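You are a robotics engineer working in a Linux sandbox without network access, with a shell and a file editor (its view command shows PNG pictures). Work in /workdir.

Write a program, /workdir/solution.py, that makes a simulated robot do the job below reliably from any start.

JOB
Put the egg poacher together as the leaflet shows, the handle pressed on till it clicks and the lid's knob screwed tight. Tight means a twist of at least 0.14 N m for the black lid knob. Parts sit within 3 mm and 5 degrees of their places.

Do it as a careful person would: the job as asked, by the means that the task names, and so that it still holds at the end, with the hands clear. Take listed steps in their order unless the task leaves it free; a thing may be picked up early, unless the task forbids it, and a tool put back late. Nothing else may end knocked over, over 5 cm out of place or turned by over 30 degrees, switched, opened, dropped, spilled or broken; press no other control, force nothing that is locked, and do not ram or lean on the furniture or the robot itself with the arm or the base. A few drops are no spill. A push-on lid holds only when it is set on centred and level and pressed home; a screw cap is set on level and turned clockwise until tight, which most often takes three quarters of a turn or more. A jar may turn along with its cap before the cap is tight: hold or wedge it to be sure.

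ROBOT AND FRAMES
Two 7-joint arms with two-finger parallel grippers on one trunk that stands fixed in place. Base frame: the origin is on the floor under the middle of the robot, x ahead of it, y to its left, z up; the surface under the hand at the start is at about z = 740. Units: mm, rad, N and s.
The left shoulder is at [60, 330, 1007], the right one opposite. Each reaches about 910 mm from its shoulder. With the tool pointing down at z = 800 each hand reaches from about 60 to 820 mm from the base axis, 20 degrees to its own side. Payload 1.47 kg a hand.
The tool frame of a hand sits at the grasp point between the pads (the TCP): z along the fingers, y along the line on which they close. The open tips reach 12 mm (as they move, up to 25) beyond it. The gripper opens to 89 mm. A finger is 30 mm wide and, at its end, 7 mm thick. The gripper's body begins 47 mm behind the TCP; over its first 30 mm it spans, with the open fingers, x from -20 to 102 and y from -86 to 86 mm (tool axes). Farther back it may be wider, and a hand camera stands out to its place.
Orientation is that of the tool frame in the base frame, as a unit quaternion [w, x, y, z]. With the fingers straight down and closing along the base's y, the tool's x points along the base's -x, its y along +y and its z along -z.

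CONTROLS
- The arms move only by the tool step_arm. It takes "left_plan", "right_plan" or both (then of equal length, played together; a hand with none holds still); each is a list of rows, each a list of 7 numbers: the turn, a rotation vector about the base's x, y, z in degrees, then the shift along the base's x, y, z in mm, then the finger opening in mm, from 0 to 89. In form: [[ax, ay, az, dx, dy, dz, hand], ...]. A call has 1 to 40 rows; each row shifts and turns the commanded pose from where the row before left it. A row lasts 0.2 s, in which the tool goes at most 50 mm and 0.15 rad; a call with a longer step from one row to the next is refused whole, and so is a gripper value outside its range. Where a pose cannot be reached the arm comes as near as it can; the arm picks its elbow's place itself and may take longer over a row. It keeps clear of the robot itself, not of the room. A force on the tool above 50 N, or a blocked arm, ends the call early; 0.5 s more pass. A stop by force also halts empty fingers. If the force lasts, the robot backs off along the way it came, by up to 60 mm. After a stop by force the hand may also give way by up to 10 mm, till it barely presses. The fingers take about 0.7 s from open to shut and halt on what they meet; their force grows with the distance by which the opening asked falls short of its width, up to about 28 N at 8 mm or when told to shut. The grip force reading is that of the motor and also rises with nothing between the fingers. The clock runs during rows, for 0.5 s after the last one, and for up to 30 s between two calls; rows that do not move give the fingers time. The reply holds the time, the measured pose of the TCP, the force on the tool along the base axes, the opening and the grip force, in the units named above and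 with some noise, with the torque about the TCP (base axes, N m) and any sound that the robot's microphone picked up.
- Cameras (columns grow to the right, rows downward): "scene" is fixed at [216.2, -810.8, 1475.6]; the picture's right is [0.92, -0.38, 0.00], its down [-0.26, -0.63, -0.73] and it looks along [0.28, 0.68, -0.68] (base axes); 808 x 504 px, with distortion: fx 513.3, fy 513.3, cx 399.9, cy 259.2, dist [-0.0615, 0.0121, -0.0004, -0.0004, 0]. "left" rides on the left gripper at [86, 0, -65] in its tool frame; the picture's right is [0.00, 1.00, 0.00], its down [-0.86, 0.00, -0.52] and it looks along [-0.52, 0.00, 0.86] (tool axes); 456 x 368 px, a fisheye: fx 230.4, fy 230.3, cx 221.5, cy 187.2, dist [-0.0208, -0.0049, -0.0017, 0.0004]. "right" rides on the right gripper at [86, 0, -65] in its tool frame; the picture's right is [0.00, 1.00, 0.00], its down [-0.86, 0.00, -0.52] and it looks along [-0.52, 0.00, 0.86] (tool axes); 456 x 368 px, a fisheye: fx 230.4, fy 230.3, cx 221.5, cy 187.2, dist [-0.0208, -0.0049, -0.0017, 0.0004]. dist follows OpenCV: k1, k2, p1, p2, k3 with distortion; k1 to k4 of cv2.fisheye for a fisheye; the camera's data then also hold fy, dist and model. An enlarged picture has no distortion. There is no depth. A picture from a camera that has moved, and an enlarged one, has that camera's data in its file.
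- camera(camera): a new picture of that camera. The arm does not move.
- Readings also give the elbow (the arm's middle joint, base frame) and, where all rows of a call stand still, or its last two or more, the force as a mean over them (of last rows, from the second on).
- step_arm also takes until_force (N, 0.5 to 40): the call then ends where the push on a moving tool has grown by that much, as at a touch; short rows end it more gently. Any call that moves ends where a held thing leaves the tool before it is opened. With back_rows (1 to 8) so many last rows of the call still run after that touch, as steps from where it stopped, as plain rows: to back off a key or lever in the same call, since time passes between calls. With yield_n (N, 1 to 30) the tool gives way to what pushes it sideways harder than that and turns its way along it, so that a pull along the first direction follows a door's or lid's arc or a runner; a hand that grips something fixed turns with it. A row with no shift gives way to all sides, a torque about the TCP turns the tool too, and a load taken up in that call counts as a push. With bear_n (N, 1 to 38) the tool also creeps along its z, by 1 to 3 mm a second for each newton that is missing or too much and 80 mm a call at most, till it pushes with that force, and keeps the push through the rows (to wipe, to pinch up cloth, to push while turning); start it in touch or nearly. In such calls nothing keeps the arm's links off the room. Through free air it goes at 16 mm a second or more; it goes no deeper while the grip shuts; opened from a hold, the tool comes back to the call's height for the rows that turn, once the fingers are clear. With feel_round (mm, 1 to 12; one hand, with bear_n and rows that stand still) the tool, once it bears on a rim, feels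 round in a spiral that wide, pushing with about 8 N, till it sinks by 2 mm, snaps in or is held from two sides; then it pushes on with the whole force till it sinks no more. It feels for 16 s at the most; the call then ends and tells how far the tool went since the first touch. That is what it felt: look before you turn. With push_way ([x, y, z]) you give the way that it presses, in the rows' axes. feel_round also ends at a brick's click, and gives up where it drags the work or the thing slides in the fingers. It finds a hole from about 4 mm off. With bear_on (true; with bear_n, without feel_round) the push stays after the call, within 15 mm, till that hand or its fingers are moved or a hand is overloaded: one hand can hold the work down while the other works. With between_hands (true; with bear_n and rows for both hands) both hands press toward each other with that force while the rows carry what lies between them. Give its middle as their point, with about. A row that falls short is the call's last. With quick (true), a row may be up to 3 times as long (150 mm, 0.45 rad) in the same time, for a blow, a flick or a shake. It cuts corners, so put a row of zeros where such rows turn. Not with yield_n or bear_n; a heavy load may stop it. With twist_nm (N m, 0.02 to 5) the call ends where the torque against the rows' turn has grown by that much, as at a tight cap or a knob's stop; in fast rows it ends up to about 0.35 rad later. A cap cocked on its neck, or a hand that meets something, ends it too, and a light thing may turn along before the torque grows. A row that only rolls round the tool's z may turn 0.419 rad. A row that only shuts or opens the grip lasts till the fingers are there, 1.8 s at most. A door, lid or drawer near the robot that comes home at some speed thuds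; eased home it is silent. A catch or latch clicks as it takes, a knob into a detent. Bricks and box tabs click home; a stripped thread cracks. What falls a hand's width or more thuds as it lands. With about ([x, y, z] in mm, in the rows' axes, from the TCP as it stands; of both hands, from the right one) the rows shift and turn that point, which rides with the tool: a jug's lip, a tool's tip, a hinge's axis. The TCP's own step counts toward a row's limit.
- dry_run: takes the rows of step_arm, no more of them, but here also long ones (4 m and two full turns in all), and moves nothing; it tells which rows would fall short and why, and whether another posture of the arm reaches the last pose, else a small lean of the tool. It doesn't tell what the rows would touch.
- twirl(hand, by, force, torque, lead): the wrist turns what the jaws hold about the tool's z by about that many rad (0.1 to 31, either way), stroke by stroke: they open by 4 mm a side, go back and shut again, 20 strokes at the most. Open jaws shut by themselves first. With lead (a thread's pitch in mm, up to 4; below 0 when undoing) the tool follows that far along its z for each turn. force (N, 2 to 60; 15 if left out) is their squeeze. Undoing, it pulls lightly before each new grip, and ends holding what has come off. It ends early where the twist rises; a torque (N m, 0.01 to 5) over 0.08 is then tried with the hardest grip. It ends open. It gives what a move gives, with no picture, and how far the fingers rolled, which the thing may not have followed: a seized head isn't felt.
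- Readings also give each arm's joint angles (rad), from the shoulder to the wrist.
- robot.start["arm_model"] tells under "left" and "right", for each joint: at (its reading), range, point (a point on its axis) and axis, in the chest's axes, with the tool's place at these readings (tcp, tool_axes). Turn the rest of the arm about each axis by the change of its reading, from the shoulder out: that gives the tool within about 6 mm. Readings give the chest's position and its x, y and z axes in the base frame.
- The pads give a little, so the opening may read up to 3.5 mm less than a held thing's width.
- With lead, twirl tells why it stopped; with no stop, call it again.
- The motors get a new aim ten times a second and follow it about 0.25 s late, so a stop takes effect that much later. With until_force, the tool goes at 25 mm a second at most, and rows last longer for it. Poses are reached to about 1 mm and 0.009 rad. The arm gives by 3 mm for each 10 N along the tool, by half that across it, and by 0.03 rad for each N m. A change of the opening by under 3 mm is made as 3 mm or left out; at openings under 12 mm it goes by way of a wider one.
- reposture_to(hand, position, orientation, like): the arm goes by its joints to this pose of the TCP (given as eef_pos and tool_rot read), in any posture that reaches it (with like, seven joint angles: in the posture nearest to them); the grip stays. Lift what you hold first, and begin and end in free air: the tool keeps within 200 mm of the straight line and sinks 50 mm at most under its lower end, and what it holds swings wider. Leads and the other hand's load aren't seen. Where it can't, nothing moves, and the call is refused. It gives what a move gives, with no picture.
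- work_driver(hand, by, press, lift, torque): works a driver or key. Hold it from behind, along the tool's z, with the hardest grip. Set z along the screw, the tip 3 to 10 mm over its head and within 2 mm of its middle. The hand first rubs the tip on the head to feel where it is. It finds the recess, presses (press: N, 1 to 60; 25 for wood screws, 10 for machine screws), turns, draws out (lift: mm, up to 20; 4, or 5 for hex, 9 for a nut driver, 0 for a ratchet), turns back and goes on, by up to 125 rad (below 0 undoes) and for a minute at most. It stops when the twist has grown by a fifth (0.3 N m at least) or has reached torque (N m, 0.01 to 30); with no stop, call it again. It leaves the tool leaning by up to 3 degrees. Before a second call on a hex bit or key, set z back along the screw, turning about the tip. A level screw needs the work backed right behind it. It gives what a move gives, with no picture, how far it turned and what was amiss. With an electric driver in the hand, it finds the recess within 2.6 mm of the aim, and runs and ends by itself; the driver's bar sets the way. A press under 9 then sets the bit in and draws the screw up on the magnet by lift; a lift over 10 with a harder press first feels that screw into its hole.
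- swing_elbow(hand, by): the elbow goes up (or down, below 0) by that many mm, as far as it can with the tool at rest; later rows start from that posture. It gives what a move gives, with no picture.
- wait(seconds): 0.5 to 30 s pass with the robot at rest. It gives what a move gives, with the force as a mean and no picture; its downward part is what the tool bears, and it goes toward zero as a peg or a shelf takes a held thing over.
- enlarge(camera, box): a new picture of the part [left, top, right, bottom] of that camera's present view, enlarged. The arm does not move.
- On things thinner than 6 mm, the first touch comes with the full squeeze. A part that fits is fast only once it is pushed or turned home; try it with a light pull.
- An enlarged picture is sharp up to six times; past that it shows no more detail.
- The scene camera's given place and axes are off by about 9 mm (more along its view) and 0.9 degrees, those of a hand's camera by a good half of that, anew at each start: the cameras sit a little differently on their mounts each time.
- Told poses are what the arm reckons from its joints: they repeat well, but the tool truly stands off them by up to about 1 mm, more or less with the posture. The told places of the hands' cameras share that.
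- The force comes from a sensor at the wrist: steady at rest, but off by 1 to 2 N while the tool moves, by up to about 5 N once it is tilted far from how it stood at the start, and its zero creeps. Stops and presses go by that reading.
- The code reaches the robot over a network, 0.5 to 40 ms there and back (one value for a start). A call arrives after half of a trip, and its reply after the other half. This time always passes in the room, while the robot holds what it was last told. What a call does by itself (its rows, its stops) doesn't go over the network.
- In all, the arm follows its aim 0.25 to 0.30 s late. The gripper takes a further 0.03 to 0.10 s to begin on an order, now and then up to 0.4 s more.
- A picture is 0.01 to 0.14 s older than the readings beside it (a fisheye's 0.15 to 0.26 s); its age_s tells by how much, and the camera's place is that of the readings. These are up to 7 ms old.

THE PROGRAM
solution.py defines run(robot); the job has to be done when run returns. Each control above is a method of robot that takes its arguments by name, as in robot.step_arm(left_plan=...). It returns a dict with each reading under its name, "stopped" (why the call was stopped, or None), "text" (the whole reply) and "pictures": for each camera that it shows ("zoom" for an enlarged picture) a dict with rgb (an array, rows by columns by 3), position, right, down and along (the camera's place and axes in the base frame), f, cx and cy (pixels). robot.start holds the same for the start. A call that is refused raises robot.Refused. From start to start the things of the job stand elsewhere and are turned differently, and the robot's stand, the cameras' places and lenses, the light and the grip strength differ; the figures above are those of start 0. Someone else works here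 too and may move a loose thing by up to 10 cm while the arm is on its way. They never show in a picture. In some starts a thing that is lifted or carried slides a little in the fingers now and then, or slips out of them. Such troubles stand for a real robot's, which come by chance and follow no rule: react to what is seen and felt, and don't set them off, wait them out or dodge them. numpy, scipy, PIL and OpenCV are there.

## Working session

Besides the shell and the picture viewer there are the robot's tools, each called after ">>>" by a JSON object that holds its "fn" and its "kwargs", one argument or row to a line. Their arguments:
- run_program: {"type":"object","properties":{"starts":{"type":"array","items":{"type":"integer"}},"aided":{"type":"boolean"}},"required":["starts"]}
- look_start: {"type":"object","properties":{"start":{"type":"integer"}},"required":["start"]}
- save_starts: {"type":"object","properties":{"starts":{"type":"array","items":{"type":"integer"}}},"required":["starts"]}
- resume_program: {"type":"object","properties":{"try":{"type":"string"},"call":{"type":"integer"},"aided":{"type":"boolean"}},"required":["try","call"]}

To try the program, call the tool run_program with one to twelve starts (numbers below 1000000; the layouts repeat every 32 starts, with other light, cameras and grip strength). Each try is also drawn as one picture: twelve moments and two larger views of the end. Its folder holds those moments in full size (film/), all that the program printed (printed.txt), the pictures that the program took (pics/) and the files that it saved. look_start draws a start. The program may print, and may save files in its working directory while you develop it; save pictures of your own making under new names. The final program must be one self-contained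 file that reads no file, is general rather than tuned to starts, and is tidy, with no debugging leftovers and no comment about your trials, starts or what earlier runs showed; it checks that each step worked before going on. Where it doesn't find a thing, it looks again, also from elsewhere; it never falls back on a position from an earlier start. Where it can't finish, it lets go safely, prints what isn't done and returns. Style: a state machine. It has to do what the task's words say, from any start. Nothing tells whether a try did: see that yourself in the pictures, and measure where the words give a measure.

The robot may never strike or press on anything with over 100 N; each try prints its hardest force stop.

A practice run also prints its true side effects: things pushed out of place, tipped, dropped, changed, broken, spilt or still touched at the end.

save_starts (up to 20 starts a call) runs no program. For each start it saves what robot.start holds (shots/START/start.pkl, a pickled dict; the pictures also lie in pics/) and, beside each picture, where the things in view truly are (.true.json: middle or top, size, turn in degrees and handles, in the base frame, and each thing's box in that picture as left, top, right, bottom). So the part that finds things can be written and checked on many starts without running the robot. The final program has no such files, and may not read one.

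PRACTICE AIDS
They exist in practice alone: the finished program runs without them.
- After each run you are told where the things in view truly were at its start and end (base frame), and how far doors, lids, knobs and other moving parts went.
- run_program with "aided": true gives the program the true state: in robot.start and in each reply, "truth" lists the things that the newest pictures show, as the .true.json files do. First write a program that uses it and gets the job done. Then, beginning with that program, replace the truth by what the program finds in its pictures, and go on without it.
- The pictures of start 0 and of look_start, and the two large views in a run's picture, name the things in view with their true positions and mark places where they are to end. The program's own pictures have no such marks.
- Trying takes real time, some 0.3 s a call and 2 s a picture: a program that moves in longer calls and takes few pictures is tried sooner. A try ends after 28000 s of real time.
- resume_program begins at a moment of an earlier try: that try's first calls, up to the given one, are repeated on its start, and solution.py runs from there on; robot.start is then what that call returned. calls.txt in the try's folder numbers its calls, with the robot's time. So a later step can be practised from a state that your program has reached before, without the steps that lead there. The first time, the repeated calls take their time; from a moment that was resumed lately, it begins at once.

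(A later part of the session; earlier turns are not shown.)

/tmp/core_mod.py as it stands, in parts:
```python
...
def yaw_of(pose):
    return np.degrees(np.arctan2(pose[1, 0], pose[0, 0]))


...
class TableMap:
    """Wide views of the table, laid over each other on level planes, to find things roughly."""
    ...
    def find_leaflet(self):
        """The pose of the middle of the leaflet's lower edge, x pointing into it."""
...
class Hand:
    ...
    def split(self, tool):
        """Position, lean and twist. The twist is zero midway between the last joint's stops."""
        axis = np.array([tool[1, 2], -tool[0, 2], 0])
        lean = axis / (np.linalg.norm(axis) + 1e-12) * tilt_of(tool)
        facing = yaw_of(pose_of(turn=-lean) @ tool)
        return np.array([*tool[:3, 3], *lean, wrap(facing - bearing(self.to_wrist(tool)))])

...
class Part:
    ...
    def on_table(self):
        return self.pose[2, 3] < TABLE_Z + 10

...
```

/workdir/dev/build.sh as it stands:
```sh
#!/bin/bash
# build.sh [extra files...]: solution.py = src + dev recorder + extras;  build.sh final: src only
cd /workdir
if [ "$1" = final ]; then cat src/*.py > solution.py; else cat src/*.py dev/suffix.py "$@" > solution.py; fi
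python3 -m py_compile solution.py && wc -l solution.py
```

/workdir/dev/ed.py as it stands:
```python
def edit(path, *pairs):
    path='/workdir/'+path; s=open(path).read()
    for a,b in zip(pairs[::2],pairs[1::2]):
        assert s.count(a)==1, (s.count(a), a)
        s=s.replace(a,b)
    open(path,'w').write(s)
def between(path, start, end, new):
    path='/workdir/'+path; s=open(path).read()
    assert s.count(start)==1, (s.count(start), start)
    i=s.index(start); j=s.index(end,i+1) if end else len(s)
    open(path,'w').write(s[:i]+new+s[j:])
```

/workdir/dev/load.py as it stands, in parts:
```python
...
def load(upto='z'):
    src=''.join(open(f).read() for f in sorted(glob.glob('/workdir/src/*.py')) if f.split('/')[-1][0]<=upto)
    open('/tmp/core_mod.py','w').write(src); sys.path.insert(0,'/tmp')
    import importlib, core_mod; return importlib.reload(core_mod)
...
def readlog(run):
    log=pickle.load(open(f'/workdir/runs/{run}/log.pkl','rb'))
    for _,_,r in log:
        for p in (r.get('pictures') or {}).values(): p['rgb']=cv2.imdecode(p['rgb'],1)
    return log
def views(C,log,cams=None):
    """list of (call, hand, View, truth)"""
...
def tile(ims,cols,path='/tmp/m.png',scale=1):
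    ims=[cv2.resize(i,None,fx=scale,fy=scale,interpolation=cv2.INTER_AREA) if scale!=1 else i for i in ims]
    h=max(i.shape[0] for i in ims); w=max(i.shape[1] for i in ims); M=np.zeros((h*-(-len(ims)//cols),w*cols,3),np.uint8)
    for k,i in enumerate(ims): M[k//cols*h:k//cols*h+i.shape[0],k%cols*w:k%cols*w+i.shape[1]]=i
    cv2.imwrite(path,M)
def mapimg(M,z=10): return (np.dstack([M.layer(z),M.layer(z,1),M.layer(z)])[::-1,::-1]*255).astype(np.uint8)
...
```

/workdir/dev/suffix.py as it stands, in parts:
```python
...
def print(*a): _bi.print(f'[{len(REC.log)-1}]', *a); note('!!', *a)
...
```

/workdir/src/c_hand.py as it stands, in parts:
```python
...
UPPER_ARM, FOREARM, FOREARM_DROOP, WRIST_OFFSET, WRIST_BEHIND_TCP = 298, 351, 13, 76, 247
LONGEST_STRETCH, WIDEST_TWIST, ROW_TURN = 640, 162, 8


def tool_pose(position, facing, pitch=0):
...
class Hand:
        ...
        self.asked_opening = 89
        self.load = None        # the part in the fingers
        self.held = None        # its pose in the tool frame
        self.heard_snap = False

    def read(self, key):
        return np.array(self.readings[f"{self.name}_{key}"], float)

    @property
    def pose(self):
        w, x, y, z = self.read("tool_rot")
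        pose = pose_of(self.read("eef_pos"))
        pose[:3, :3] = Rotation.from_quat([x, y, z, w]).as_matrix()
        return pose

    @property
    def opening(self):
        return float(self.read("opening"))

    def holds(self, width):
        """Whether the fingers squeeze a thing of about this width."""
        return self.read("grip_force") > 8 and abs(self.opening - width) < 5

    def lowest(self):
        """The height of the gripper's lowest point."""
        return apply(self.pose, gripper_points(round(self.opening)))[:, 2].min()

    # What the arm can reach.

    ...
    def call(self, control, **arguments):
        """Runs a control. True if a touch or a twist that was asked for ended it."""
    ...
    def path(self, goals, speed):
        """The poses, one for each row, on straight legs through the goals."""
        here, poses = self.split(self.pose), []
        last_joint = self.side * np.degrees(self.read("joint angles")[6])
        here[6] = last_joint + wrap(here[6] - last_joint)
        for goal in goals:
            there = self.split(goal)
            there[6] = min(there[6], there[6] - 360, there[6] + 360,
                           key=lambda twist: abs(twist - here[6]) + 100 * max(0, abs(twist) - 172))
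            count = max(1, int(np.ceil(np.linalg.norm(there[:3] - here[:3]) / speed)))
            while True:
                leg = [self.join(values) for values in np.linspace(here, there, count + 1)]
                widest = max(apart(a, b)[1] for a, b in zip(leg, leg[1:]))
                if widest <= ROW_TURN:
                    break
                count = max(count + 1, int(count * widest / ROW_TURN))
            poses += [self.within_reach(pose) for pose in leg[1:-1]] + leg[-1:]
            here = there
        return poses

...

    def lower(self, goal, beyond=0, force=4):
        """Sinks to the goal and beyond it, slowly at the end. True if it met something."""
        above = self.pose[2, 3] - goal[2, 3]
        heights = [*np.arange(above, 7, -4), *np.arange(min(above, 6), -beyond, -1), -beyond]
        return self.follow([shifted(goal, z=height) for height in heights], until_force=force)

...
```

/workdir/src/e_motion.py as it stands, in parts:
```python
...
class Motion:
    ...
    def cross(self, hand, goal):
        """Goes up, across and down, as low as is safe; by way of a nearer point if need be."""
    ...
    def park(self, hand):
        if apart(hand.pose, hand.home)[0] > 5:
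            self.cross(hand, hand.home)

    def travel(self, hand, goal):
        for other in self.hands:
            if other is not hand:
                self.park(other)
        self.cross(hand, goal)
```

```bash
cd /workdir/dev; cat > tmp_e.py <<'EOF'
import pickle,glob,numpy as np,re
np.set_printoptions(precision=0,suppress=True,linewidth=220)
seen={}
for f in glob.glob('/workdir/shots/*/start.pkl'):
    seen[int(f.split('/')[-2])]=pickle.load(open(f,'rb'))
for d in sorted(glob.glob('/workdir/runs/02[28]*')):
    n=int(d.split('start')[-1])
    if n not in seen: seen[n]=pickle.load(open(d+'/log.pkl','rb'))[0][2]
for n in sorted(seen):
    r=seen[n]; print(n,*[(np.array(r[h+'_eef_pos']).round().astype(int).tolist(),np.degrees(r[h+'_joint angles']).round().astype(int).tolist(),np.array(r[h+'_elbow']).round().astype(int).tolist()) for h in('left','right')])
EOF
python3 tmp_e.py
```

```text
0 ([429, 173, 1072], [39, -16, -14, 115, -4, 80, -153], [45, 358, 1303]) ([444, -129, 1038], [55, -10, -25, 115, -4, 74, -149], [76, -346, 1304])
1 ([359, 156, 1087], [61, -28, -23, 122, -11, 85, -138], [32, 426, 1287]) ([372, -123, 1076], [62, -22, -23, 119, -8, 82, -138], [46, -398, 1297])
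2 ([411, 212, 1020], [38, -22, -17, 129, -6, 72, -156], [20, 380, 1298]) ([436, -154, 998], [83, -19, -52, 123, -16, 70, -141], [93, -402, 1294])
3 ([459, 208, 1002], [79, -21, -55, 123, -18, 71, -147], [88, 415, 1291]) ([432, -166, 1049], [85, -25, -51, 118, -19, 79, -139], [93, -425, 1287])
4 ([415, 204, 1048], [38, -21, -16, 123, -6, 77, -155], [25, 376, 1299]) ([432, -167, 1032], [83, -23, -50, 120, -18, 76, -140], [89, -420, 1289])
5 ([395, 241, 1060], [36, -27, -16, 126, -8, 80, -158], [-3, 394, 1291]) ([434, -162, 1066], [85, -23, -50, 114, -18, 82, -140], [93, -418, 1290])
6 ([420, 194, 1041], [66, -24, -38, 123, -15, 77, -146], [56, 418, 1291]) ([449, -115, 1041], [36, -7, -6, 112, -1, 75, -150], [77, -325, 1304])
7 ([440, 142, 1015], [78, -15, -46, 120, -12, 72, -144], [88, 380, 1299]) ([410, -214, 1031], [79, -35, -48, 126, -26, 80, -138], [72, -475, 1267])
8 ([457, 240, 1078], [65, -21, -43, 113, -14, 83, -154], [65, 407, 1295]) ([446, -122, 1020], [42, -8, -13, 116, -2, 71, -150], [76, -332, 1304])
9 ([475, 253, 995], [80, -23, -61, 122, -21, 71, -152], [89, 428, 1287]) ([487, -263, 1022], [95, -37, -68, 115, -34, 82, -143], [122, -484, 1254])
10 ([452, 101, 1021], [27, -5, 3, 113, 0, 72, -150], [84, 315, 1303]) ([473, -353, 1058], [-61, -21, 48, 115, 16, 80, 163], [59, -248, 1293])
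11 ([297, 652, 1068], [-35, -16, -16, 116, -5, 79, 130], [25, 324, 1303]) ([452, -98, 996], [30, -4, 0, 116, 0, 67, -150], [88, -313, 1303])
12 ([244, 559, 1076], [-41, -36, -7, 131, -4, 85, 133], [-43, 248, 1274]) ([452, -101, 1027], [30, -5, 0, 112, 0, 72, -150], [84, -316, 1303])
13 ([404, 226, 1084], [69, -32, -39, 120, -19, 87, -144], [48, 455, 1277]) ([387, -61, 1078], [35, -11, 4, 110, 1, 81, -141], [55, -329, 1305])
14 ([442, 302, 1021], [67, -33, -51, 125, -25, 78, -153], [47, 465, 1272]) ([452, -102, 1018], [26, -5, 4, 114, 0, 71, -150], [83, -315, 1303])
15 ([412, 211, 1082], [85, -36, -48, 117, -26, 89, -136], [86, 477, 1264]) ([451, -104, 1001], [30, -5, 0, 116, 0, 68, -150], [85, -316, 1303])
44 ([403, 228, 1060], [67, -32, -38, 124, -19, 83, -144], [41, 454, 1277]) ([373, -120, 1090], [60, -21, -21, 116, -8, 84, -139], [46, -392, 1298])
45 ([478, 372, 1019], [-53, -16, 43, 120, 11, 72, 165], [64, 275, 1300]) ([385, -66, 1082], [37, -12, 1, 110, 0, 81, -141], [53, -333, 1305])
46 ([530, 332, 1010], [-84, 32, 100, 109, -32, 78, -156], [126, 470, 1261]) ([384, -75, 1085], [41, -13, -2, 111, -1, 82, -141], [51, -340, 1304])
47 ([421, 192, 1034], [68, -24, -39, 124, -16, 76, -145], [60, 420, 1291]) ([454, -89, 1019], [26, -3, 5, 112, 0, 71, -149], [90, -310, 1302])
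64 ([431, 169, 1074], [39, -15, -14, 114, -4, 80, -153], [48, 356, 1303]) ([427, -179, 1070], [83, -27, -48, 116, -20, 83, -139], [87, -435, 1284])
65 ([410, 215, 1059], [37, -22, -16, 123, -6, 79, -156], [17, 381, 1297]) ([375, -112, 1092], [49, -19, -12, 115, -4, 83, -142], [38, -371, 1301])
66 ([410, 216, 1070], [37, -23, -15, 121, -6, 80, -156], [16, 381, 1297]) ([425, -181, 1056], [83, -28, -49, 118, -21, 81, -139], [86, -440, 1282])
67 ([434, 249, 1072], [66, -27, -42, 118, -18, 83, -151], [51, 434, 1286]) ([429, -173, 1000], [83, -25, -52, 126, -20, 71, -140], [89, -427, 1287])
68 ([434, 163, 1043], [40, -14, -14, 119, -3, 75, -153], [51, 354, 1304]) ([430, -169, 998], [83, -24, -52, 125, -19, 71, -140], [90, -422, 1288])
69 ([409, 216, 1026], [38, -23, -17, 129, -7, 73, -156], [17, 382, 1297]) ([442, -140, 1050], [83, -17, -50, 114, -13, 78, -142], [93, -387, 1297])
70 ([420, 194, 1056], [39, -19, -15, 121, -5, 78, -155], [31, 370, 1300]) ([362, -150, 1088], [59, -27, -21, 120, -9, 85, -140], [30, -415, 1291])
71 ([429, 174, 1039], [39, -16, -14, 121, -4, 75, -153], [45, 360, 1303]) ([431, -167, 1030], [83, -24, -50, 121, -19, 76, -140], [89, -422, 1289])
72 ([265, 541, 1090], [-43, -36, -2, 128, -1, 87, 136], [-35, 245, 1276]) ([446, -125, 1011], [42, -8, -13, 118, -2, 70, -150], [76, -332, 1304])
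73 ([560, 222, 991], [123, -37, -91, 102, -38, 80, -141], [200, 451, 1241]) ([416, -203, 1090], [80, -31, -45, 115, -21, 88, -140], [76, -454, 1277])
74 ([454, 91, 1048], [29, -4, 3, 108, 0, 76, -149], [89, 312, 1303]) ([486, -282, 1015], [72, -19, -58, 118, -17, 73, -159], [81, -411, 1293])
75 ([396, 240, 1100], [60, -31, -33, 118, -16, 89, -148], [28, 444, 1280]) ([388, -56, 1077], [36, -10, 4, 110, 1, 80, -141], [58, -327, 1305])
76 ([386, 256, 1094], [34, -29, -16, 122, -8, 86, -159], [-13, 397, 1288]) ([444, -132, 1026], [53, -10, -24, 117, -4, 72, -149], [75, -345, 1304])
77 ([432, 347, 1075], [62, -35, -47, 118, -25, 87, -158], [29, 472, 1267]) ([380, -93, 1086], [45, -16, -7, 113, -2, 82, -142], [44, -355, 1303])
78 ([415, 300, 1029], [78, -48, -52, 127, -36, 87, -141], [59, 530, 1227]) ([490, -102, 995], [14, 2, 14, 110, -1, 68, -152], [118, -302, 1298])
```

```bash
cd /workdir/dev; cat > tmp_e.py <<'EOF'
from ed import *
edit('src/c_hand.py',
'''            there[6] = min(there[6], there[6] - 360, there[6] + 360,
                           key=lambda twist: abs(twist - here[6]) + 100 * max(0, abs(twist) - 172))
            count = max(1, int(np.ceil(np.linalg.norm(there[:3] - here[:3]) / speed)))
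''',
'''            stop = max(172, abs(here[6]))
            there[6] = min(there[6], there[6] - 360, there[6] + 360,
                           key=lambda twist: abs(twist - here[6]) + 30 * max(0, abs(twist) - stop))
            count = 1 + int(max(np.linalg.norm(there[:3] - here[:3]) / speed, abs(there[6] - here[6]) / ROW_TURN))
''',
'''    def lower(self, goal, beyond=0, force=4):
''',
'''    @property
    def wound_up(self):
        """Whether the shoulder has turned so far that the arm may meet a joint's stop."""
        return abs(self.read("joint angles")[[0, 2]]).max() > np.radians(100)

    def unwind(self):
        """Takes the usual posture, with the hand at home."""
        x, y, z, w = Rotation.from_matrix(self.home[:3, :3]).as_quat().tolist()
        self.call("reposture_to", hand=self.name, position=self.home[:3, 3].tolist(),
                  orientation=[w, x, y, z], like=np.radians(USUAL_POSTURE).tolist())

    def lower(self, goal, beyond=0, force=4):
''',
'''LONGEST_STRETCH, WIDEST_TWIST, ROW_TURN = 640, 162, 8
''',
'''LONGEST_STRETCH, WIDEST_TWIST, ROW_TURN = 640, 162, 8
USUAL_POSTURE = (0, -5, 0, 120, 0, 72, 0)
''')
edit('src/e_motion.py',
'''            self.cross(hand, hand.home)

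    def travel(self, hand, goal):
        for other in self.hands:
            if other is not hand:
                self.park(other)
        self.cross(hand, goal)
''',
'''            self.cross(hand, hand.home)
        if hand.wound_up:
            hand.unwind()

    def travel(self, hand, goal):
        for other in self.hands:
            if other is not hand:
                self.park(other)
        if hand.wound_up and not hand.load:
            self.park(hand)
        self.cross(hand, goal)
''')
EOF
python3 tmp_e.py; cd ..; dev/build.sh
```

```text
2063 solution.py
```

>>> {"fn": "run_program", "kwargs": {
  "starts": [73,77,46,79,96,97,98,99,100,101,102,103],
  "aided": true
}}

```text
start 73: the program ran to its end; ended at 829 s after 481 calls; force stops 0; side effects: none; picture: runs/029_start73/film.png
truly, at the start (base frame, mm): steel poaching pan middle [661.0, -107.0, 772.0], turned -51.0 degrees; cup rack middle [562.0, -305.0, 756.0], turned -87.0 degrees; black poaching cup middle [765.0, 84.0, 761.0], turned -55.0 degrees; black poaching cup middle [854.0, 218.0, 761.0], turned 95.0 degrees; black poaching cup middle [737.0, 413.0, 761.0], turned -49.0 degrees; black poaching cup middle [539.0, 389.0, 761.0], turned 41.0 degrees; glass poacher lid middle [598.0, 181.0, 766.0], turned -81.0 degrees; black lid knob middle [739.0, -441.0, 754.0], turned 81.0 degrees; clip-on pan handle middle [561.0, -514.0, 749.0], turned -13.0 degrees
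truly, at the end (base frame, mm): steel poaching pan middle [662.0, -104.0, 772.0], turned -51.0 degrees; cup rack middle [648.0, -86.0, 797.0], turned -51.0 degrees; black poaching cup middle [642.0, -141.0, 781.0], turned -96.0 degrees; black poaching cup middle [701.0, -93.0, 781.0], turned -7.0 degrees; black poaching cup middle [653.0, -33.0, 781.0], turned 85.0 degrees; black poaching cup middle [594.0, -82.0, 781.0], turned 174.0 degrees; glass poacher lid middle [648.0, -86.0, 823.0], turned 130.0 degrees; black lid knob middle [648.0, -86.0, 853.0], turned 112.0 degrees; clip-on pan handle middle [772.0, -241.0, 799.0], turned -51.0 degrees
[316] CHECK_SEAT: the lid is not where it was expected
[481] The egg poacher is put together.
[481] end; cpu 31

start 77: the program ran to its end; ended at 332 s after 191 calls; force stops 0; side effects: none; picture: runs/029_start77/film.png
truly, at the start (base frame, mm): steel poaching pan middle [655.0, -1.0, 772.0], turned -51.0 degrees; cup rack middle [527.0, -182.0, 756.0], turned -82.0 degrees; black poaching cup middle [763.0, 219.0, 761.0], turned 168.0 degrees; black poaching cup middle [757.0, 338.0, 761.0], turned -2.0 degrees; black poaching cup middle [692.0, 512.0, 761.0], turned -40.0 degrees; black poaching cup middle [588.0, 558.0, 761.0], turned 91.0 degrees; glass poacher lid middle [578.0, 283.0, 766.0], turned -77.0 degrees; black lid knob middle [657.0, -462.0, 754.0], turned -177.0 degrees; clip-on pan handle middle [841.0, -278.0, 749.0], turned -146.0 degrees
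truly, at the end (base frame, mm): steel poaching pan middle [655.0, -1.0, 772.0], turned -51.0 degrees; cup rack middle [527.0, -182.0, 756.0], turned -82.0 degrees; black poaching cup middle [763.0, 219.0, 761.0], turned 168.0 degrees; black poaching cup middle [757.0, 338.0, 761.0], turned -2.0 degrees; black poaching cup middle [588.0, 558.0, 761.0], turned 91.0 degrees; glass poacher lid middle [578.0, 283.0, 766.0], turned -77.0 degrees; black lid knob middle [657.0, -462.0, 754.0], turned -177.0 degrees; clip-on pan handle middle [841.0, -278.0, 749.0], turned -146.0 degrees
[27] CALIBRATE: no free way for the right hand
[45] SURVEY: no free way for the right hand
[64] SURVEY: no free way for the right hand
[90] CALIBRATE: no free way for the right hand
[109] SURVEY: no free way for the right hand
[126] SURVEY: no free way for the right hand
[153] CALIBRATE: no free way for the right hand
[171] SURVEY: no free way for the right hand
[189] SURVEY: no free way for the right hand
[191] Not done: the handle is not on its lug; the handle has not clicked; the rack is not in; 4 of the cups are not in; the lid is not on; the knob is not on; the knob is not tight
[191] end; cpu 18

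start 46: the program ran to its end; ended at 662 s after 382 calls; force stops 0; side effects: none; picture: runs/029_start46/film.png
truly, at the start (base frame, mm): steel poaching pan middle [596.0, 53.0, 772.0], turned -48.0 degrees; cup rack middle [573.0, -141.0, 756.0], turned -43.0 degrees; black poaching cup middle [682.0, 145.0, 761.0], turned -12.0 degrees; black poaching cup middle [739.0, 434.0, 761.0], turned 28.0 degrees; black poaching cup middle [643.0, 556.0, 761.0], turned 55.0 degrees; black poaching cup middle [527.0, 563.0, 761.0], turned 153.0 degrees; glass poacher lid middle [535.0, 310.0, 766.0], turned -92.0 degrees; black lid knob middle [763.0, -164.0, 754.0], turned -73.0 degrees; clip-on pan handle middle [700.0, -409.0, 749.0], turned -70.0 degrees; leaflet middle [893.0, 148.0, 873.0], turned -84.0 degrees
truly, at the end (base frame, mm): steel poaching pan middle [598.0, 51.0, 772.0], turned -49.0 degrees; cup rack middle [583.0, 68.0, 797.0], turned -48.0 degrees; black poaching cup middle [579.0, 15.0, 781.0], turned -94.0 degrees; black poaching cup middle [638.0, 65.0, 781.0], turned -4.0 degrees; black poaching cup middle [586.0, 123.0, 781.0], turned 87.0 degrees; black poaching cup middle [529.0, 72.0, 781.0], turned 177.0 degrees; glass poacher lid middle [584.0, 69.0, 823.0], turned -114.0 degrees; black lid knob middle [584.0, 69.0, 853.0], turned -72.0 degrees; clip-on pan handle middle [714.0, -80.0, 799.0], turned -49.0 degrees
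[382] The egg poacher is put together.
[382] end; cpu 26

start 79: the program ran to its end; ended at 679 s after 404 calls; force stops 0; side effects: none; picture: runs/029_start79/film.png
truly, at the start (base frame, mm): steel poaching pan middle [595.0, -2.0, 772.0], turned -47.0 degrees; cup rack middle [477.0, -190.0, 756.0], turned -74.0 degrees; black poaching cup middle [736.0, 116.0, 761.0], turned -11.0 degrees; black poaching cup middle [840.0, 312.0, 761.0], turned -81.0 degrees; black poaching cup middle [680.0, 419.0, 761.0], turned -179.0 degrees; black poaching cup middle [373.0, 455.0, 761.0], turned -62.0 degrees; glass poacher lid middle [565.0, 255.0, 766.0], turned -90.0 degrees; black lid knob middle [609.0, -419.0, 754.0], turned -102.0 degrees; clip-on pan handle middle [815.0, -304.0, 749.0], turned 28.0 degrees
truly, at the end (base frame, mm): steel poaching pan middle [595.0, 0.0, 772.0], turned -46.0 degrees; cup rack middle [579.0, 16.0, 797.0], turned -46.0 degrees; black poaching cup middle [633.0, 15.0, 781.0], turned -3.0 degrees; black poaching cup middle [578.0, -38.0, 781.0], turned -91.0 degrees; black poaching cup middle [580.0, 69.0, 781.0], turned 89.0 degrees; black poaching cup middle [527.0, 17.0, 781.0], turned 180.0 degrees; glass poacher lid middle [579.0, 17.0, 823.0], turned -104.0 degrees; black lid knob middle [579.0, 17.0, 853.0], turned -61.0 degrees; clip-on pan handle middle [717.0, -126.0, 799.0], turned -46.0 degrees
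[284] SET_KNOB: the knob is not where it was expected
[290] STAND_UP: the knob is not where it was expected
[404] The egg poacher is put together.
[404] end; cpu 28

start 96: the program ran to its end; ended at 640 s after 378 calls; force stops 0; side effects: none; picture: runs/029_start96/film.png
truly, at the start (base frame, mm): steel poaching pan middle [614.0, -53.0, 772.0], turned -51.0 degrees; cup rack middle [564.0, -221.0, 756.0], turned -50.0 degrees; black poaching cup middle [714.0, 110.0, 761.0], turned -56.0 degrees; black poaching cup middle [718.0, 261.0, 761.0], turned 68.0 degrees; black poaching cup middle [643.0, 393.0, 761.0], turned 9.0 degrees; black poaching cup middle [462.0, 410.0, 761.0], turned -142.0 degrees; glass poacher lid middle [510.0, 212.0, 766.0], turned -93.0 degrees; black lid knob middle [640.0, -413.0, 754.0], turned 78.0 degrees; clip-on pan handle middle [517.0, -510.0, 749.0], turned 148.0 degrees
truly, at the end (base frame, mm): steel poaching pan middle [617.0, -51.0, 772.0], turned -51.0 degrees; cup rack middle [602.0, -33.0, 797.0], turned -51.0 degrees; black poaching cup middle [598.0, -87.0, 781.0], turned -96.0 degrees; black poaching cup middle [656.0, -38.0, 781.0], turned -6.0 degrees; black poaching cup middle [608.0, 21.0, 781.0], turned 84.0 degrees; black poaching cup middle [549.0, -27.0, 781.0], turned 175.0 degrees; glass poacher lid middle [603.0, -32.0, 823.0], turned -116.0 degrees; black lid knob middle [603.0, -32.0, 853.0], turned 116.0 degrees; clip-on pan handle middle [727.0, -187.0, 799.0], turned -51.0 degrees
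[72] HOOK_HANDLE: stopped in row 6 (right hand): the held thing left the tool; the commanded pose is now the measured one
[378] The egg poacher is put together.
[378] end; cpu 28

start 97: the program ran to its end; ended at 632 s after 357 calls; force stops 0; side effects: none; picture: runs/029_start97/film.png
truly, at the start (base frame, mm): steel poaching pan middle [596.0, -47.0, 772.0], turned -48.0 degrees; cup rack middle [533.0, -331.0, 756.0], turned 7.0 degrees; black poaching cup middle [714.0, 49.0, 761.0], turned -51.0 degrees; black poaching cup middle [738.0, 339.0, 761.0], turned 71.0 degrees; black poaching cup middle [641.0, 493.0, 761.0], turned -64.0 degrees; black poaching cup middle [474.0, 473.0, 761.0], turned 11.0 degrees; glass poacher lid middle [519.0, 232.0, 766.0], turned -104.0 degrees; black lid knob middle [720.0, -258.0, 754.0], turned -152.0 degrees; clip-on pan handle middle [645.0, -497.0, 749.0], turned -170.0 degrees
truly, at the end (base frame, mm): steel poaching pan middle [597.0, -47.0, 772.0], turned -48.0 degrees; cup rack middle [581.0, -29.0, 797.0], turned 42.0 degrees; black poaching cup middle [585.0, 23.0, 781.0], turned 88.0 degrees; black poaching cup middle [637.0, -32.0, 781.0], turned -3.0 degrees; black poaching cup middle [528.0, -27.0, 781.0], turned 178.0 degrees; black poaching cup middle [580.0, -85.0, 781.0], turned -93.0 degrees; glass poacher lid middle [582.0, -28.0, 823.0], turned -125.0 degrees; black lid knob middle [582.0, -28.0, 853.0], turned -142.0 degrees; clip-on pan handle middle [716.0, -176.0, 799.0], turned -48.0 degrees
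[357] The egg poacher is put together.
[357] end; cpu 25

start 98: the program ran to its end; ended at 609 s after 357 calls; force stops 0; side effects: none; picture: runs/029_start98/film.png
truly, at the start (base frame, mm): steel poaching pan middle [596.0, -97.0, 772.0], turned -48.0 degrees; cup rack middle [511.0, -346.0, 756.0], turned -81.0 degrees; black poaching cup middle [739.0, 131.0, 761.0], turned -132.0 degrees; black poaching cup middle [712.0, 277.0, 761.0], turned 46.0 degrees; black poaching cup middle [573.0, 448.0, 761.0], turned -60.0 degrees; black poaching cup middle [473.0, 329.0, 761.0], turned 79.0 degrees; glass poacher lid middle [565.0, 155.0, 766.0], turned -90.0 degrees; black lid knob middle [726.0, -357.0, 754.0], turned 40.0 degrees; clip-on pan handle middle [753.0, -486.0, 749.0], turned 53.0 degrees
truly, at the end (base frame, mm): steel poaching pan middle [596.0, -96.0, 772.0], turned -48.0 degrees; cup rack middle [581.0, -79.0, 797.0], turned -48.0 degrees; black poaching cup middle [578.0, -133.0, 781.0], turned -93.0 degrees; black poaching cup middle [634.0, -81.0, 781.0], turned -4.0 degrees; black poaching cup middle [527.0, -76.0, 781.0], turned 178.0 degrees; black poaching cup middle [584.0, -26.0, 781.0], turned 87.0 degrees; glass poacher lid middle [582.0, -78.0, 823.0], turned -117.0 degrees; black lid knob middle [582.0, -78.0, 853.0], turned 43.0 degrees; clip-on pan handle middle [713.0, -227.0, 799.0], turned -48.0 degrees
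[236] SEAT_LID: the lid is not where it was expected
[357] The egg poacher is put together.
[357] end; cpu 26

start 99: the program ran to its end; ended at 610 s after 352 calls; force stops 0; side effects: none; picture: runs/029_start99/film.png
truly, at the start (base frame, mm): steel poaching pan middle [580.0, -62.0, 772.0], turned -50.0 degrees; cup rack middle [448.0, -264.0, 756.0], turned -100.0 degrees; black poaching cup middle [653.0, 136.0, 761.0], turned -16.0 degrees; black poaching cup middle [635.0, 299.0, 761.0], turned -118.0 degrees; black poaching cup middle [698.0, 419.0, 761.0], turned -49.0 degrees; black poaching cup middle [512.0, 476.0, 761.0], turned -112.0 degrees; glass poacher lid middle [446.0, 274.0, 766.0], turned -4.0 degrees; black lid knob middle [745.0, -267.0, 754.0], turned 35.0 degrees; clip-on pan handle middle [524.0, -469.0, 749.0], turned -159.0 degrees
truly, at the end (base frame, mm): steel poaching pan middle [580.0, -62.0, 772.0], turned -49.0 degrees; cup rack middle [565.0, -44.0, 797.0], turned -49.0 degrees; black poaching cup middle [620.0, -48.0, 781.0], turned -4.0 degrees; black poaching cup middle [570.0, 8.0, 781.0], turned 86.0 degrees; black poaching cup middle [561.0, -98.0, 781.0], turned -94.0 degrees; black poaching cup middle [513.0, -41.0, 781.0], turned 176.0 degrees; glass poacher lid middle [566.0, -43.0, 823.0], turned -36.0 degrees; black lid knob middle [566.0, -43.0, 853.0], turned 31.0 degrees; clip-on pan handle middle [696.0, -194.0, 799.0], turned -49.0 degrees
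[352] The egg poacher is put together.
[352] end; cpu 25

start 100: the program ran to its end; ended at 949 s after 556 calls; force stops 0; side effects: none; picture: runs/029_start100/film.png
truly, at the start (base frame, mm): steel poaching pan middle [596.0, -47.0, 772.0], turned -48.0 degrees; cup rack middle [669.0, -316.0, 756.0], turned -96.0 degrees; black poaching cup middle [737.0, -10.0, 761.0], turned -9.0 degrees; black poaching cup middle [680.0, 217.0, 761.0], turned 12.0 degrees; black poaching cup middle [637.0, 495.0, 761.0], turned 55.0 degrees; black poaching cup middle [518.0, 408.0, 761.0], turned -3.0 degrees; glass poacher lid middle [483.0, 233.0, 766.0], turned -98.0 degrees; black lid knob middle [792.0, -149.0, 754.0], turned 65.0 degrees; clip-on pan handle middle [433.0, -504.0, 749.0], turned 154.0 degrees
truly, at the end (base frame, mm): steel poaching pan middle [596.0, -47.0, 772.0], turned -47.0 degrees; cup rack middle [579.0, -29.0, 797.0], turned -47.0 degrees; black poaching cup middle [526.0, -27.0, 781.0], turned 178.0 degrees; black poaching cup middle [634.0, -30.0, 781.0], turned -3.0 degrees; black poaching cup middle [582.0, 24.0, 781.0], turned 88.0 degrees; black poaching cup middle [578.0, -84.0, 781.0], turned -92.0 degrees; glass poacher lid middle [581.0, -28.0, 823.0], turned -123.0 degrees; black lid knob middle [581.0, -28.0, 853.0], turned -18.0 degrees; clip-on pan handle middle [715.0, -175.0, 799.0], turned -47.0 degrees
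[71] HOOK_HANDLE: stopped in row 7 (right hand): the held thing left the tool; the commanded pose is now the measured one
[111] HOOK_HANDLE: stopped in row 6 (right hand): the held thing left the tool; the commanded pose is now the measured one
[254] SEAT_CUP: stopped in row 5 (left hand): the held thing left the tool; the commanded pose is now the measured one
[283] SEAT_CUP: the cup is not where it was expected
[556] The egg poacher is put together.
[556] end; cpu 44

start 101: the program ran to its end; ended at 573 s after 335 calls; force stops 0; side effects: none; picture: runs/029_start101/film.png
truly, at the start (base frame, mm): steel poaching pan middle [605.0, -49.0, 772.0], turned -50.0 degrees; cup rack middle [578.0, -283.0, 756.0], turned -90.0 degrees; black poaching cup middle [733.0, 182.0, 761.0], turned 159.0 degrees; black poaching cup middle [735.0, 308.0, 761.0], turned 96.0 degrees; black poaching cup middle [762.0, 453.0, 761.0], turned 56.0 degrees; black poaching cup middle [324.0, 277.0, 761.0], turned -22.0 degrees; glass poacher lid middle [559.0, 224.0, 766.0], turned -86.0 degrees; black lid knob middle [733.0, -322.0, 754.0], turned -176.0 degrees; clip-on pan handle middle [491.0, -538.0, 749.0], turned -53.0 degrees
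truly, at the end (base frame, mm): steel poaching pan middle [605.0, -46.0, 772.0], turned -49.0 degrees; cup rack middle [590.0, -27.0, 797.0], turned -49.0 degrees; black poaching cup middle [536.0, -25.0, 781.0], turned 175.0 degrees; black poaching cup middle [594.0, 25.0, 781.0], turned 86.0 degrees; black poaching cup middle [643.0, -31.0, 781.0], turned -4.0 degrees; black poaching cup middle [586.0, -81.0, 781.0], turned -94.0 degrees; glass poacher lid middle [590.0, -27.0, 823.0], turned -105.0 degrees; black lid knob middle [590.0, -27.0, 853.0], turned -135.0 degrees; clip-on pan handle middle [720.0, -178.0, 799.0], turned -49.0 degrees
[335] The egg poacher is put together.
[335] end; cpu 23

start 102: the program ran to its end; ended at 633 s after 371 calls; force stops 0; side effects: none; picture: runs/029_start102/film.png
truly, at the start (base frame, mm): steel poaching pan middle [596.0, -47.0, 772.0], turned -48.0 degrees; cup rack middle [437.0, -198.0, 756.0], turned -57.0 degrees; black poaching cup middle [700.0, 179.0, 761.0], turned -85.0 degrees; black poaching cup middle [672.0, 295.0, 761.0], turned 112.0 degrees; black poaching cup middle [801.0, 394.0, 761.0], turned -15.0 degrees; black poaching cup middle [623.0, 407.0, 761.0], turned 36.0 degrees; glass poacher lid middle [494.0, 221.0, 766.0], turned -97.0 degrees; black lid knob middle [700.0, -253.0, 754.0], turned 48.0 degrees; clip-on pan handle middle [450.0, -418.0, 749.0], turned 179.0 degrees; leaflet middle [923.0, -24.0, 873.0], turned -89.0 degrees
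truly, at the end (base frame, mm): steel poaching pan middle [597.0, -48.0, 772.0], turned -48.0 degrees; cup rack middle [581.0, -29.0, 797.0], turned -48.0 degrees; black poaching cup middle [528.0, -27.0, 781.0], turned 177.0 degrees; black poaching cup middle [584.0, 26.0, 781.0], turned 87.0 degrees; black poaching cup middle [579.0, -84.0, 781.0], turned -93.0 degrees; black poaching cup middle [636.0, -33.0, 781.0], turned -3.0 degrees; glass poacher lid middle [582.0, -30.0, 823.0], turned -113.0 degrees; black lid knob middle [582.0, -30.0, 853.0], turned 58.0 degrees; clip-on pan handle middle [715.0, -177.0, 799.0], turned -48.0 degrees
[232] SEAT_LID: the lid is not where it was expected
[238] STAND_UP: the lid is not where it was expected
[371] The egg poacher is put together.
[371] end; cpu 28

start 103: the program ran to its end; ended at 639 s after 374 calls; force stops 0; side effects: none; picture: runs/029_start103/film.png
truly, at the start (base frame, mm): steel poaching pan middle [596.0, -97.0, 772.0], turned -48.0 degrees; cup rack middle [475.0, -300.0, 756.0], turned -55.0 degrees; black poaching cup middle [711.0, 5.0, 761.0], turned -13.0 degrees; black poaching cup middle [797.0, 220.0, 761.0], turned 27.0 degrees; black poaching cup middle [695.0, 395.0, 761.0], turned -81.0 degrees; black poaching cup middle [487.0, 411.0, 761.0], turned -58.0 degrees; glass poacher lid middle [539.0, 181.0, 766.0], turned -103.0 degrees; black lid knob middle [769.0, -381.0, 754.0], turned 40.0 degrees; clip-on pan handle middle [678.0, -477.0, 749.0], turned -72.0 degrees
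truly, at the end (base frame, mm): steel poaching pan middle [598.0, -95.0, 772.0], turned -49.0 degrees; cup rack middle [583.0, -78.0, 797.0], turned -48.0 degrees; black poaching cup middle [579.0, -133.0, 781.0], turned -93.0 degrees; black poaching cup middle [637.0, -82.0, 781.0], turned -3.0 degrees; black poaching cup middle [587.0, -24.0, 781.0], turned 86.0 degrees; black poaching cup middle [530.0, -75.0, 781.0], turned 176.0 degrees; glass poacher lid middle [583.0, -78.0, 823.0], turned -122.0 degrees; black lid knob middle [583.0, -78.0, 853.0], turned 81.0 degrees; clip-on pan handle middle [714.0, -227.0, 799.0], turned -48.0 degrees
[374] The egg poacher is put together.
[374] end; cpu 26
```

```bash
cd /workdir; head -12 runs/029_start77/notes.txt | cut -c1-330; for r in 028_start68 028_start71 028_start78 029_start79 029_start98 029_start102; do echo "--- $r"; grep -B1 -A0 '!!.*expected' runs/$r/notes.txt | cut -c1-200; done; echo; grep -A22 -B8 'CHECK_SEAT: the lid' runs/029_start73/notes.txt | cut -c1-220
```

```text
[0] == SURVEY
[27] tilted []
[27] map [[185, -638], [185, 740], [1098, 740], [1098, -638]] leaflet (array([ 195., -420.]), 0) [('pan', 642, 15), ('lid', 580, 285), ('rack', 525, -182), ('handle', 774, -320), ('cup', 692, 515), ('cup', 760, 340), ('cup', 590, 560), ('cup', 765, 222), ('knob', 650, -462)]
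[27] == CALIBRATE
[27] !! CALIBRATE: no free way for the right hand
[27] == RECOVER
[27] == SURVEY
[45] !! SURVEY: no free way for the right hand
[45] == RECOVER
[45] == SURVEY
[64] !! SURVEY: no free way for the right hand
[64] == RECOVER
--- 028_start68
[233]   fit#42 confirm cup q 0.44 n 301 moved [-0.4  0.6  0. ] [ 0.   0.  -0.2] err [ 0.6 -0.2 -2.4] yaw -2.5 tilt 8/0
[233] !! SEAT_CUP: the cup is not where it was expected
--
[241]   fit#43 inspect_doubtful cup q 0.67 n 577 moved [-1.6  0.6  0. ] [ 0.   0.  -2.9] err [-0.5  0.4 -2.4] yaw -2.9 tilt 8/0
[241] !! STAND_UP: the cup is not where it was expected
--- 028_start71
[137]   fit#15 inspect cup q 0.00 n 299 moved [0. 0. 0.] [ 0.  0. -0.] err [77.5 12.5  0.6] yaw 111.0
[137] !! SEAT_CUP: the cup is not where it was expected
--
[143]   fit#16 inspect_doubtful cup q 0.10 n 372 moved [10.1  7.7  0. ] [0.  0.  4.8] err [67.4  4.8  0.6] yaw -115.2
[143] !! STAND_UP: the cup is not where it was expected
--- 028_start78
[252]   fit#46 confirm cup q 0.02 n 298 moved [ 2.9 -3.7  0. ] [0. 0. 0.] err [57.9 -8.8  0.6] yaw 1.4
[252] !! SEAT_CUP: the cup is not where it was expected
--
[258]   fit#47 inspect_doubtful cup q 0.13 n 575 moved [-5.7 -3.   0. ] [ 0.   0.  10.1] err [60.  -7.2  0.6] yaw 133.1
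[258] !! STAND_UP: the cup is not where it was expected
--- 029_start79
[284]   fit#56 confirm knob q 0.00 n 110 moved [-0. -0.  0.] [ 0.  0. -0.] err [-30.7 -83.8   0. ]
[284] !! SET_KNOB: the knob is not where it was expected
--
[290]   fit#57 inspect_doubtful knob q 0.00 n 215 moved [0. 0. 0.] [0. 0. 0.] err [-30.7 -83.8   0. ]
[290] !! STAND_UP: the knob is not where it was expected
--- 029_start98
[236]   fit#43 inspect lid q 0.06 n 218 moved [ -3.9 -13.8   0. ] [0. 0. 0.] err [  6.6 -77.8   0.7]
[236] !! SEAT_LID: the lid is not where it was expected
--- 029_start102
[232]   fit#42 inspect lid q 0.01 n 218 moved [-9.4  7.2  0. ] [0. 0. 0.] err [ 57.6 -46.3   0.7]
[232] !! SEAT_LID: the lid is not where it was expected
--
[238]   fit#43 inspect_doubtful lid q 0.13 n 436 moved [-1.2 -1.  -0.3] [-0.3 -0.4 12.8] err [ 52.1 -43.3  29.2] tilt 0/10
[238] !! STAND_UP: the lid is not where it was expected

[296] lid direct 3.0 left f340 p8 a0 s0 -> [646. -89.] yaw -20
[298]   fit#52 measure_pan pan q 0.98 n 362 moved [-0.9 -0.6  0. ] [ 0.   0.  -0.2] err [-0.1 -0.3  0. ] yaw -0.2
[301]   fit#53 confirm lid q 0.95 n 190 moved [0.4 0.5 0. ] [0. 0. 0.] err [-0.5  0.4  0.7]
[306]   fit#54 measure_load lid q 0.99 n 139 moved [-0.1  0.2  0.1] [ 0.   0.3 -0. ] err [-0.9 -0.4  0.5]
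[308]   fit#55 measure_load lid q 0.97 n 100 moved [-0.1 -0.3  0.1] [-0.2 -0.4  0. ] err [-1.   0.   0.1] tilt 1/1
[311] put at 2.9
[314] == CHECK_SEAT
[316]   fit#56 measure_seated lid q 0.41 n 140 moved [ 1.3 -1.3  0. ] [ 0.  0. -0.] err [-0.3 -0.1 -3.3] tilt 2/0
[316] !! CHECK_SEAT: the lid is not where it was expected
[316] == RECOVER
[318] == STAND_UP
[325]   fit#57 inspect_doubtful lid q 0.98 n 436 moved [ 0.1 -0.1 -0.5] [ 0.1  0.4 -0. ] err [ 1.4  0.7 -0.4] tilt 2/2
[325] lid relay 0.2 right f30 p0 a0 s0 -> [430.  30.] yaw 0
[328]   fit#58 confirm lid q 0.95 n 115 moved [0.3 1.  0. ] [-0.  0.  0.] err [ 0.4  0.8 -0.4] tilt 2/2
[333]   fit#59 measure_load lid q 0.84 n 97 moved [ 1.6  0.8 -2.9] [ 1.5 -1.7  0. ] err [ 1.5 -0.6  0.5]
[336]   fit#60 measure_load lid q 0.87 n 141 moved [ 1.3  1.3 -0.5] [-0.3  0.6 -0. ] err [1.1 0.8 0.1] tilt 1/1
[338] put at -0.3
[341] == SURVEY
[367] tilted []
[367] map [[243, -730], [239, 570], [1092, 572], [1095, -728]] leaflet (array([ 862., -100.]), -6) [('pan', 645, -88), ('lid', 430, 30), ('knob', 740, -438)]
[367] == SEAT_LID
[371]   fit#61 inspect lid q 0.98 n 218 moved [-1.8 -0.9  0. ] [0.  0.  0.9] err [-0.8  0.1  0.7]
[371] lid direct 0.0 right f40 p0 a0 s0 -> [645. -88.] yaw -19
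[375]   fit#62 measure_pan pan q 0.97 n 376 moved [1.1 0.6 0. ] [ 0.   0.  -0.9] err [1.3 0.2 0. ] yaw 0.1
[377]   fit#63 confirm lid q 0.98 n 194 moved [2.2 0.7 0. ] [0. 0. 0.] err [1.4 0.8 0.7]
[382]   fit#64 measure_load lid q 0.91 n 141 moved [-0.  -0.6 -0.4] [-0. -0. -0.] err [1.1 0.9 0. ]
[384]   fit#65 measure_load lid q 0.95 n 101 moved [-0.2  0.1 -0.2] [ 0.4 -0.3 -0. ] err [ 1.   0.1 -0.3]
[385]   fit#66 confirm_pan pan q 1.00 n 79 moved [-0.   0.2  0. ] [ 0.  0. -0.] err [1.4 0.3 0. ] yaw 0.0
[387] put at -0.5
[390] == CHECK_SEAT
[392]   fit#67 measure_seated lid q 0.92 n 140 moved [0.6 0.3 0. ] [ 0.  0. -0.] err [1.1 0.3 0.7]
```

```bash
cd /workdir; sed -n '/\[2[0-9][0-9]\]/p' runs/028_start68/notes.txt | head -40 | cut -c1-200; cd dev; cat > t_map.py <<'EOF'
import sys
from load import *
C=load()
log=readlog(sys.argv[1]); V=[v for v in views(C,log) if v.call>0][:8]
M=C.TableMap(V); print(M.corners.round())
a=mapimg(M,0); b=a.copy(); b[...,2]=np.maximum(b[...,2],(1-M.on_table[::-1,::-1])*120)
p=M.find_leaflet(); print(None if p is None else (p[:2,3],C.yaw_of(p)))
tile([b]+[v.rgb[::-1,::-1,::-1] for v in V[:1]+V[3:5]+V[7:]]+[log[0][2]['pictures']['scene']['rgb'][...,::-1]],3,scale=.7)
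EOF
python3 t_map.py 029_start77
```

```text
[202] == CHECK_SEAT
[204]   fit#35 measure_seated cup q 0.99 n 299 moved [-0. -0.  0.] [0.  0.  0.1] err [-0.9  1.   0.6] yaw 0.0
[204] cup off by [0.3 0.1]
[204] == SEAT_CUP
[209]   fit#36 inspect cup q 0.99 n 299 moved [-0.  0.  0.] [ 0.   0.  -0.1] err [ 0.6 -0.7  0.6] yaw -0.1
[209] cup direct inf None
[209] cup relay 2.2 right f15 p20 a0 s0 -> [430.  60.] yaw -30
[212]   fit#37 confirm cup q 0.85 n 300 moved [-0.1 -0.2  0. ] [ 0.   0.  -0.4] err [ 0.4 -0.9  0.6] yaw -0.6
[217]   fit#38 measure_load cup q 0.77 n 255 moved [ 0.8 -0.7 -0.7] [ 0.3 -0.7 -0.4] err [ 0.4 -0.9 -0.9] yaw -1.0
[219]   fit#39 measure_load cup q 0.81 n 256 moved [-0.3  0.4 -0.3] [-0.1  0.1  0. ] err [-0.1 -0.7 -1. ] yaw -0.7 tilt 1/0
[221] put at 5.0
[226]   fit#40 inspect cup q 0.91 n 299 moved [ 0. -0.  0.] [0.  0.  0.6] err [ 0.6 -0.9 -2.4] yaw -2.4 tilt 8/0
[226] cup direct 0.7 right f180 p0 a0 s0 -> [526. -28.] yaw 178
[228]   fit#41 measure_pan pan q 0.97 n 387 moved [1.6 0.5 0. ] [ 0.   0.  -0.2] err [ 0.5 -0.8  0. ] yaw -0.3
[233]   fit#42 confirm cup q 0.44 n 301 moved [-0.4  0.6  0. ] [ 0.   0.  -0.2] err [ 0.6 -0.2 -2.4] yaw -2.5 tilt 8/0
[233] !! SEAT_CUP: the cup is not where it was expected
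[233] == RECOVER
[234] == STAND_UP
[241]   fit#43 inspect_doubtful cup q 0.67 n 577 moved [-1.6  0.6  0. ] [ 0.   0.  -2.9] err [-0.5  0.4 -2.4] yaw -2.9 tilt 8/0
[241] !! STAND_UP: the cup is not where it was expected
[241] == RECOVER
[241] == SURVEY
[264] tilted [('black poaching cup', [428.0, 60.0, 764.0], 8)]
[264] map [[192, -680], [192, 622], [1042, 622], [1042, -680]] leaflet (array([840., -10.]), 0) [('pan', 582, -28), ('lid', 508, 162), ('cup', 428, 60), ('knob', 790, -148)]
[264] == SEAT_CUP
[268]   fit#44 inspect cup q 0.93 n 299 moved [ 0. -0.  0.] [ 0.   0.  -0.2] err [-0.5  0.8 -2.4] yaw -3.2 tilt 8/0
[268] cup direct 2.1 right f180 p0 a0 s0 -> [528. -25.] yaw 177
[272]   fit#45 measure_pan pan q 0.96 n 389 moved [ 1.2 -2.3  0. ] [0.  0.  0.8] err [ 0.5 -0.1  0. ] yaw -0.2
[275]   fit#46 confirm cup q 0.46 n 301 moved [1.1 0.  0. ] [ 0.   0.  -0.1] err [ 0.4  0.2 -2.4] yaw -3.3 tilt 8/0
[280]   fit#47 measure_load cup q 0.56 n 258 moved [-0.  -0.2  2.2] [1.1 0.5 4.3] err [-0.4 -2.2 -0.8] yaw 0.3 tilt 11/1
[283]   fit#48 measure_load cup q 0.51 n 257 moved [-0.4 -0.2 -0.1] [ 0.1  0.2 -0.1] err [ 0.3  2.1 -1.7] yaw -0.1 tilt 10/1
[284]   fit#49 confirm_pan pan q 0.95 n 120 moved [ 0.5 -0.7  0. ] [ 0.   0.  -0.1] err [ 0.2 -1.   0. ] yaw -0.3
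[286] put at 7.2
[289] == CHECK_SEAT
[291]   fit#50 measure_seated cup q 1.00 n 298 moved [-0.  0.  0.] [0.  0.  0.3] err [-0.2 -0.9  0.6] yaw -0.1
[291] cup off by [2.4 0.3]
[291] == SEAT_LID
[295]   fit#51 inspect lid q 0.94 n 218 moved [-1.5 -0.8  0. ] [ 0.   0.  -0.3] err [0.  0.7 0.7]
[295] lid direct 0.0 right f40 p0 a0 s0 -> [581. -31.] yaw -17
[298]   fit#52 measure_pan pan q 0.97 n 390 moved [-0.1  0.1  0. ] [0.  0.  0.1] err [ 0.2 -0.9  0. ] yaw -0.2
[[ 185. -638.]
 [ 185.  740.]
 [1098.  740.]
 [1098. -638.]]
(array([ 195., -420.]), np.float64(0.0))
```

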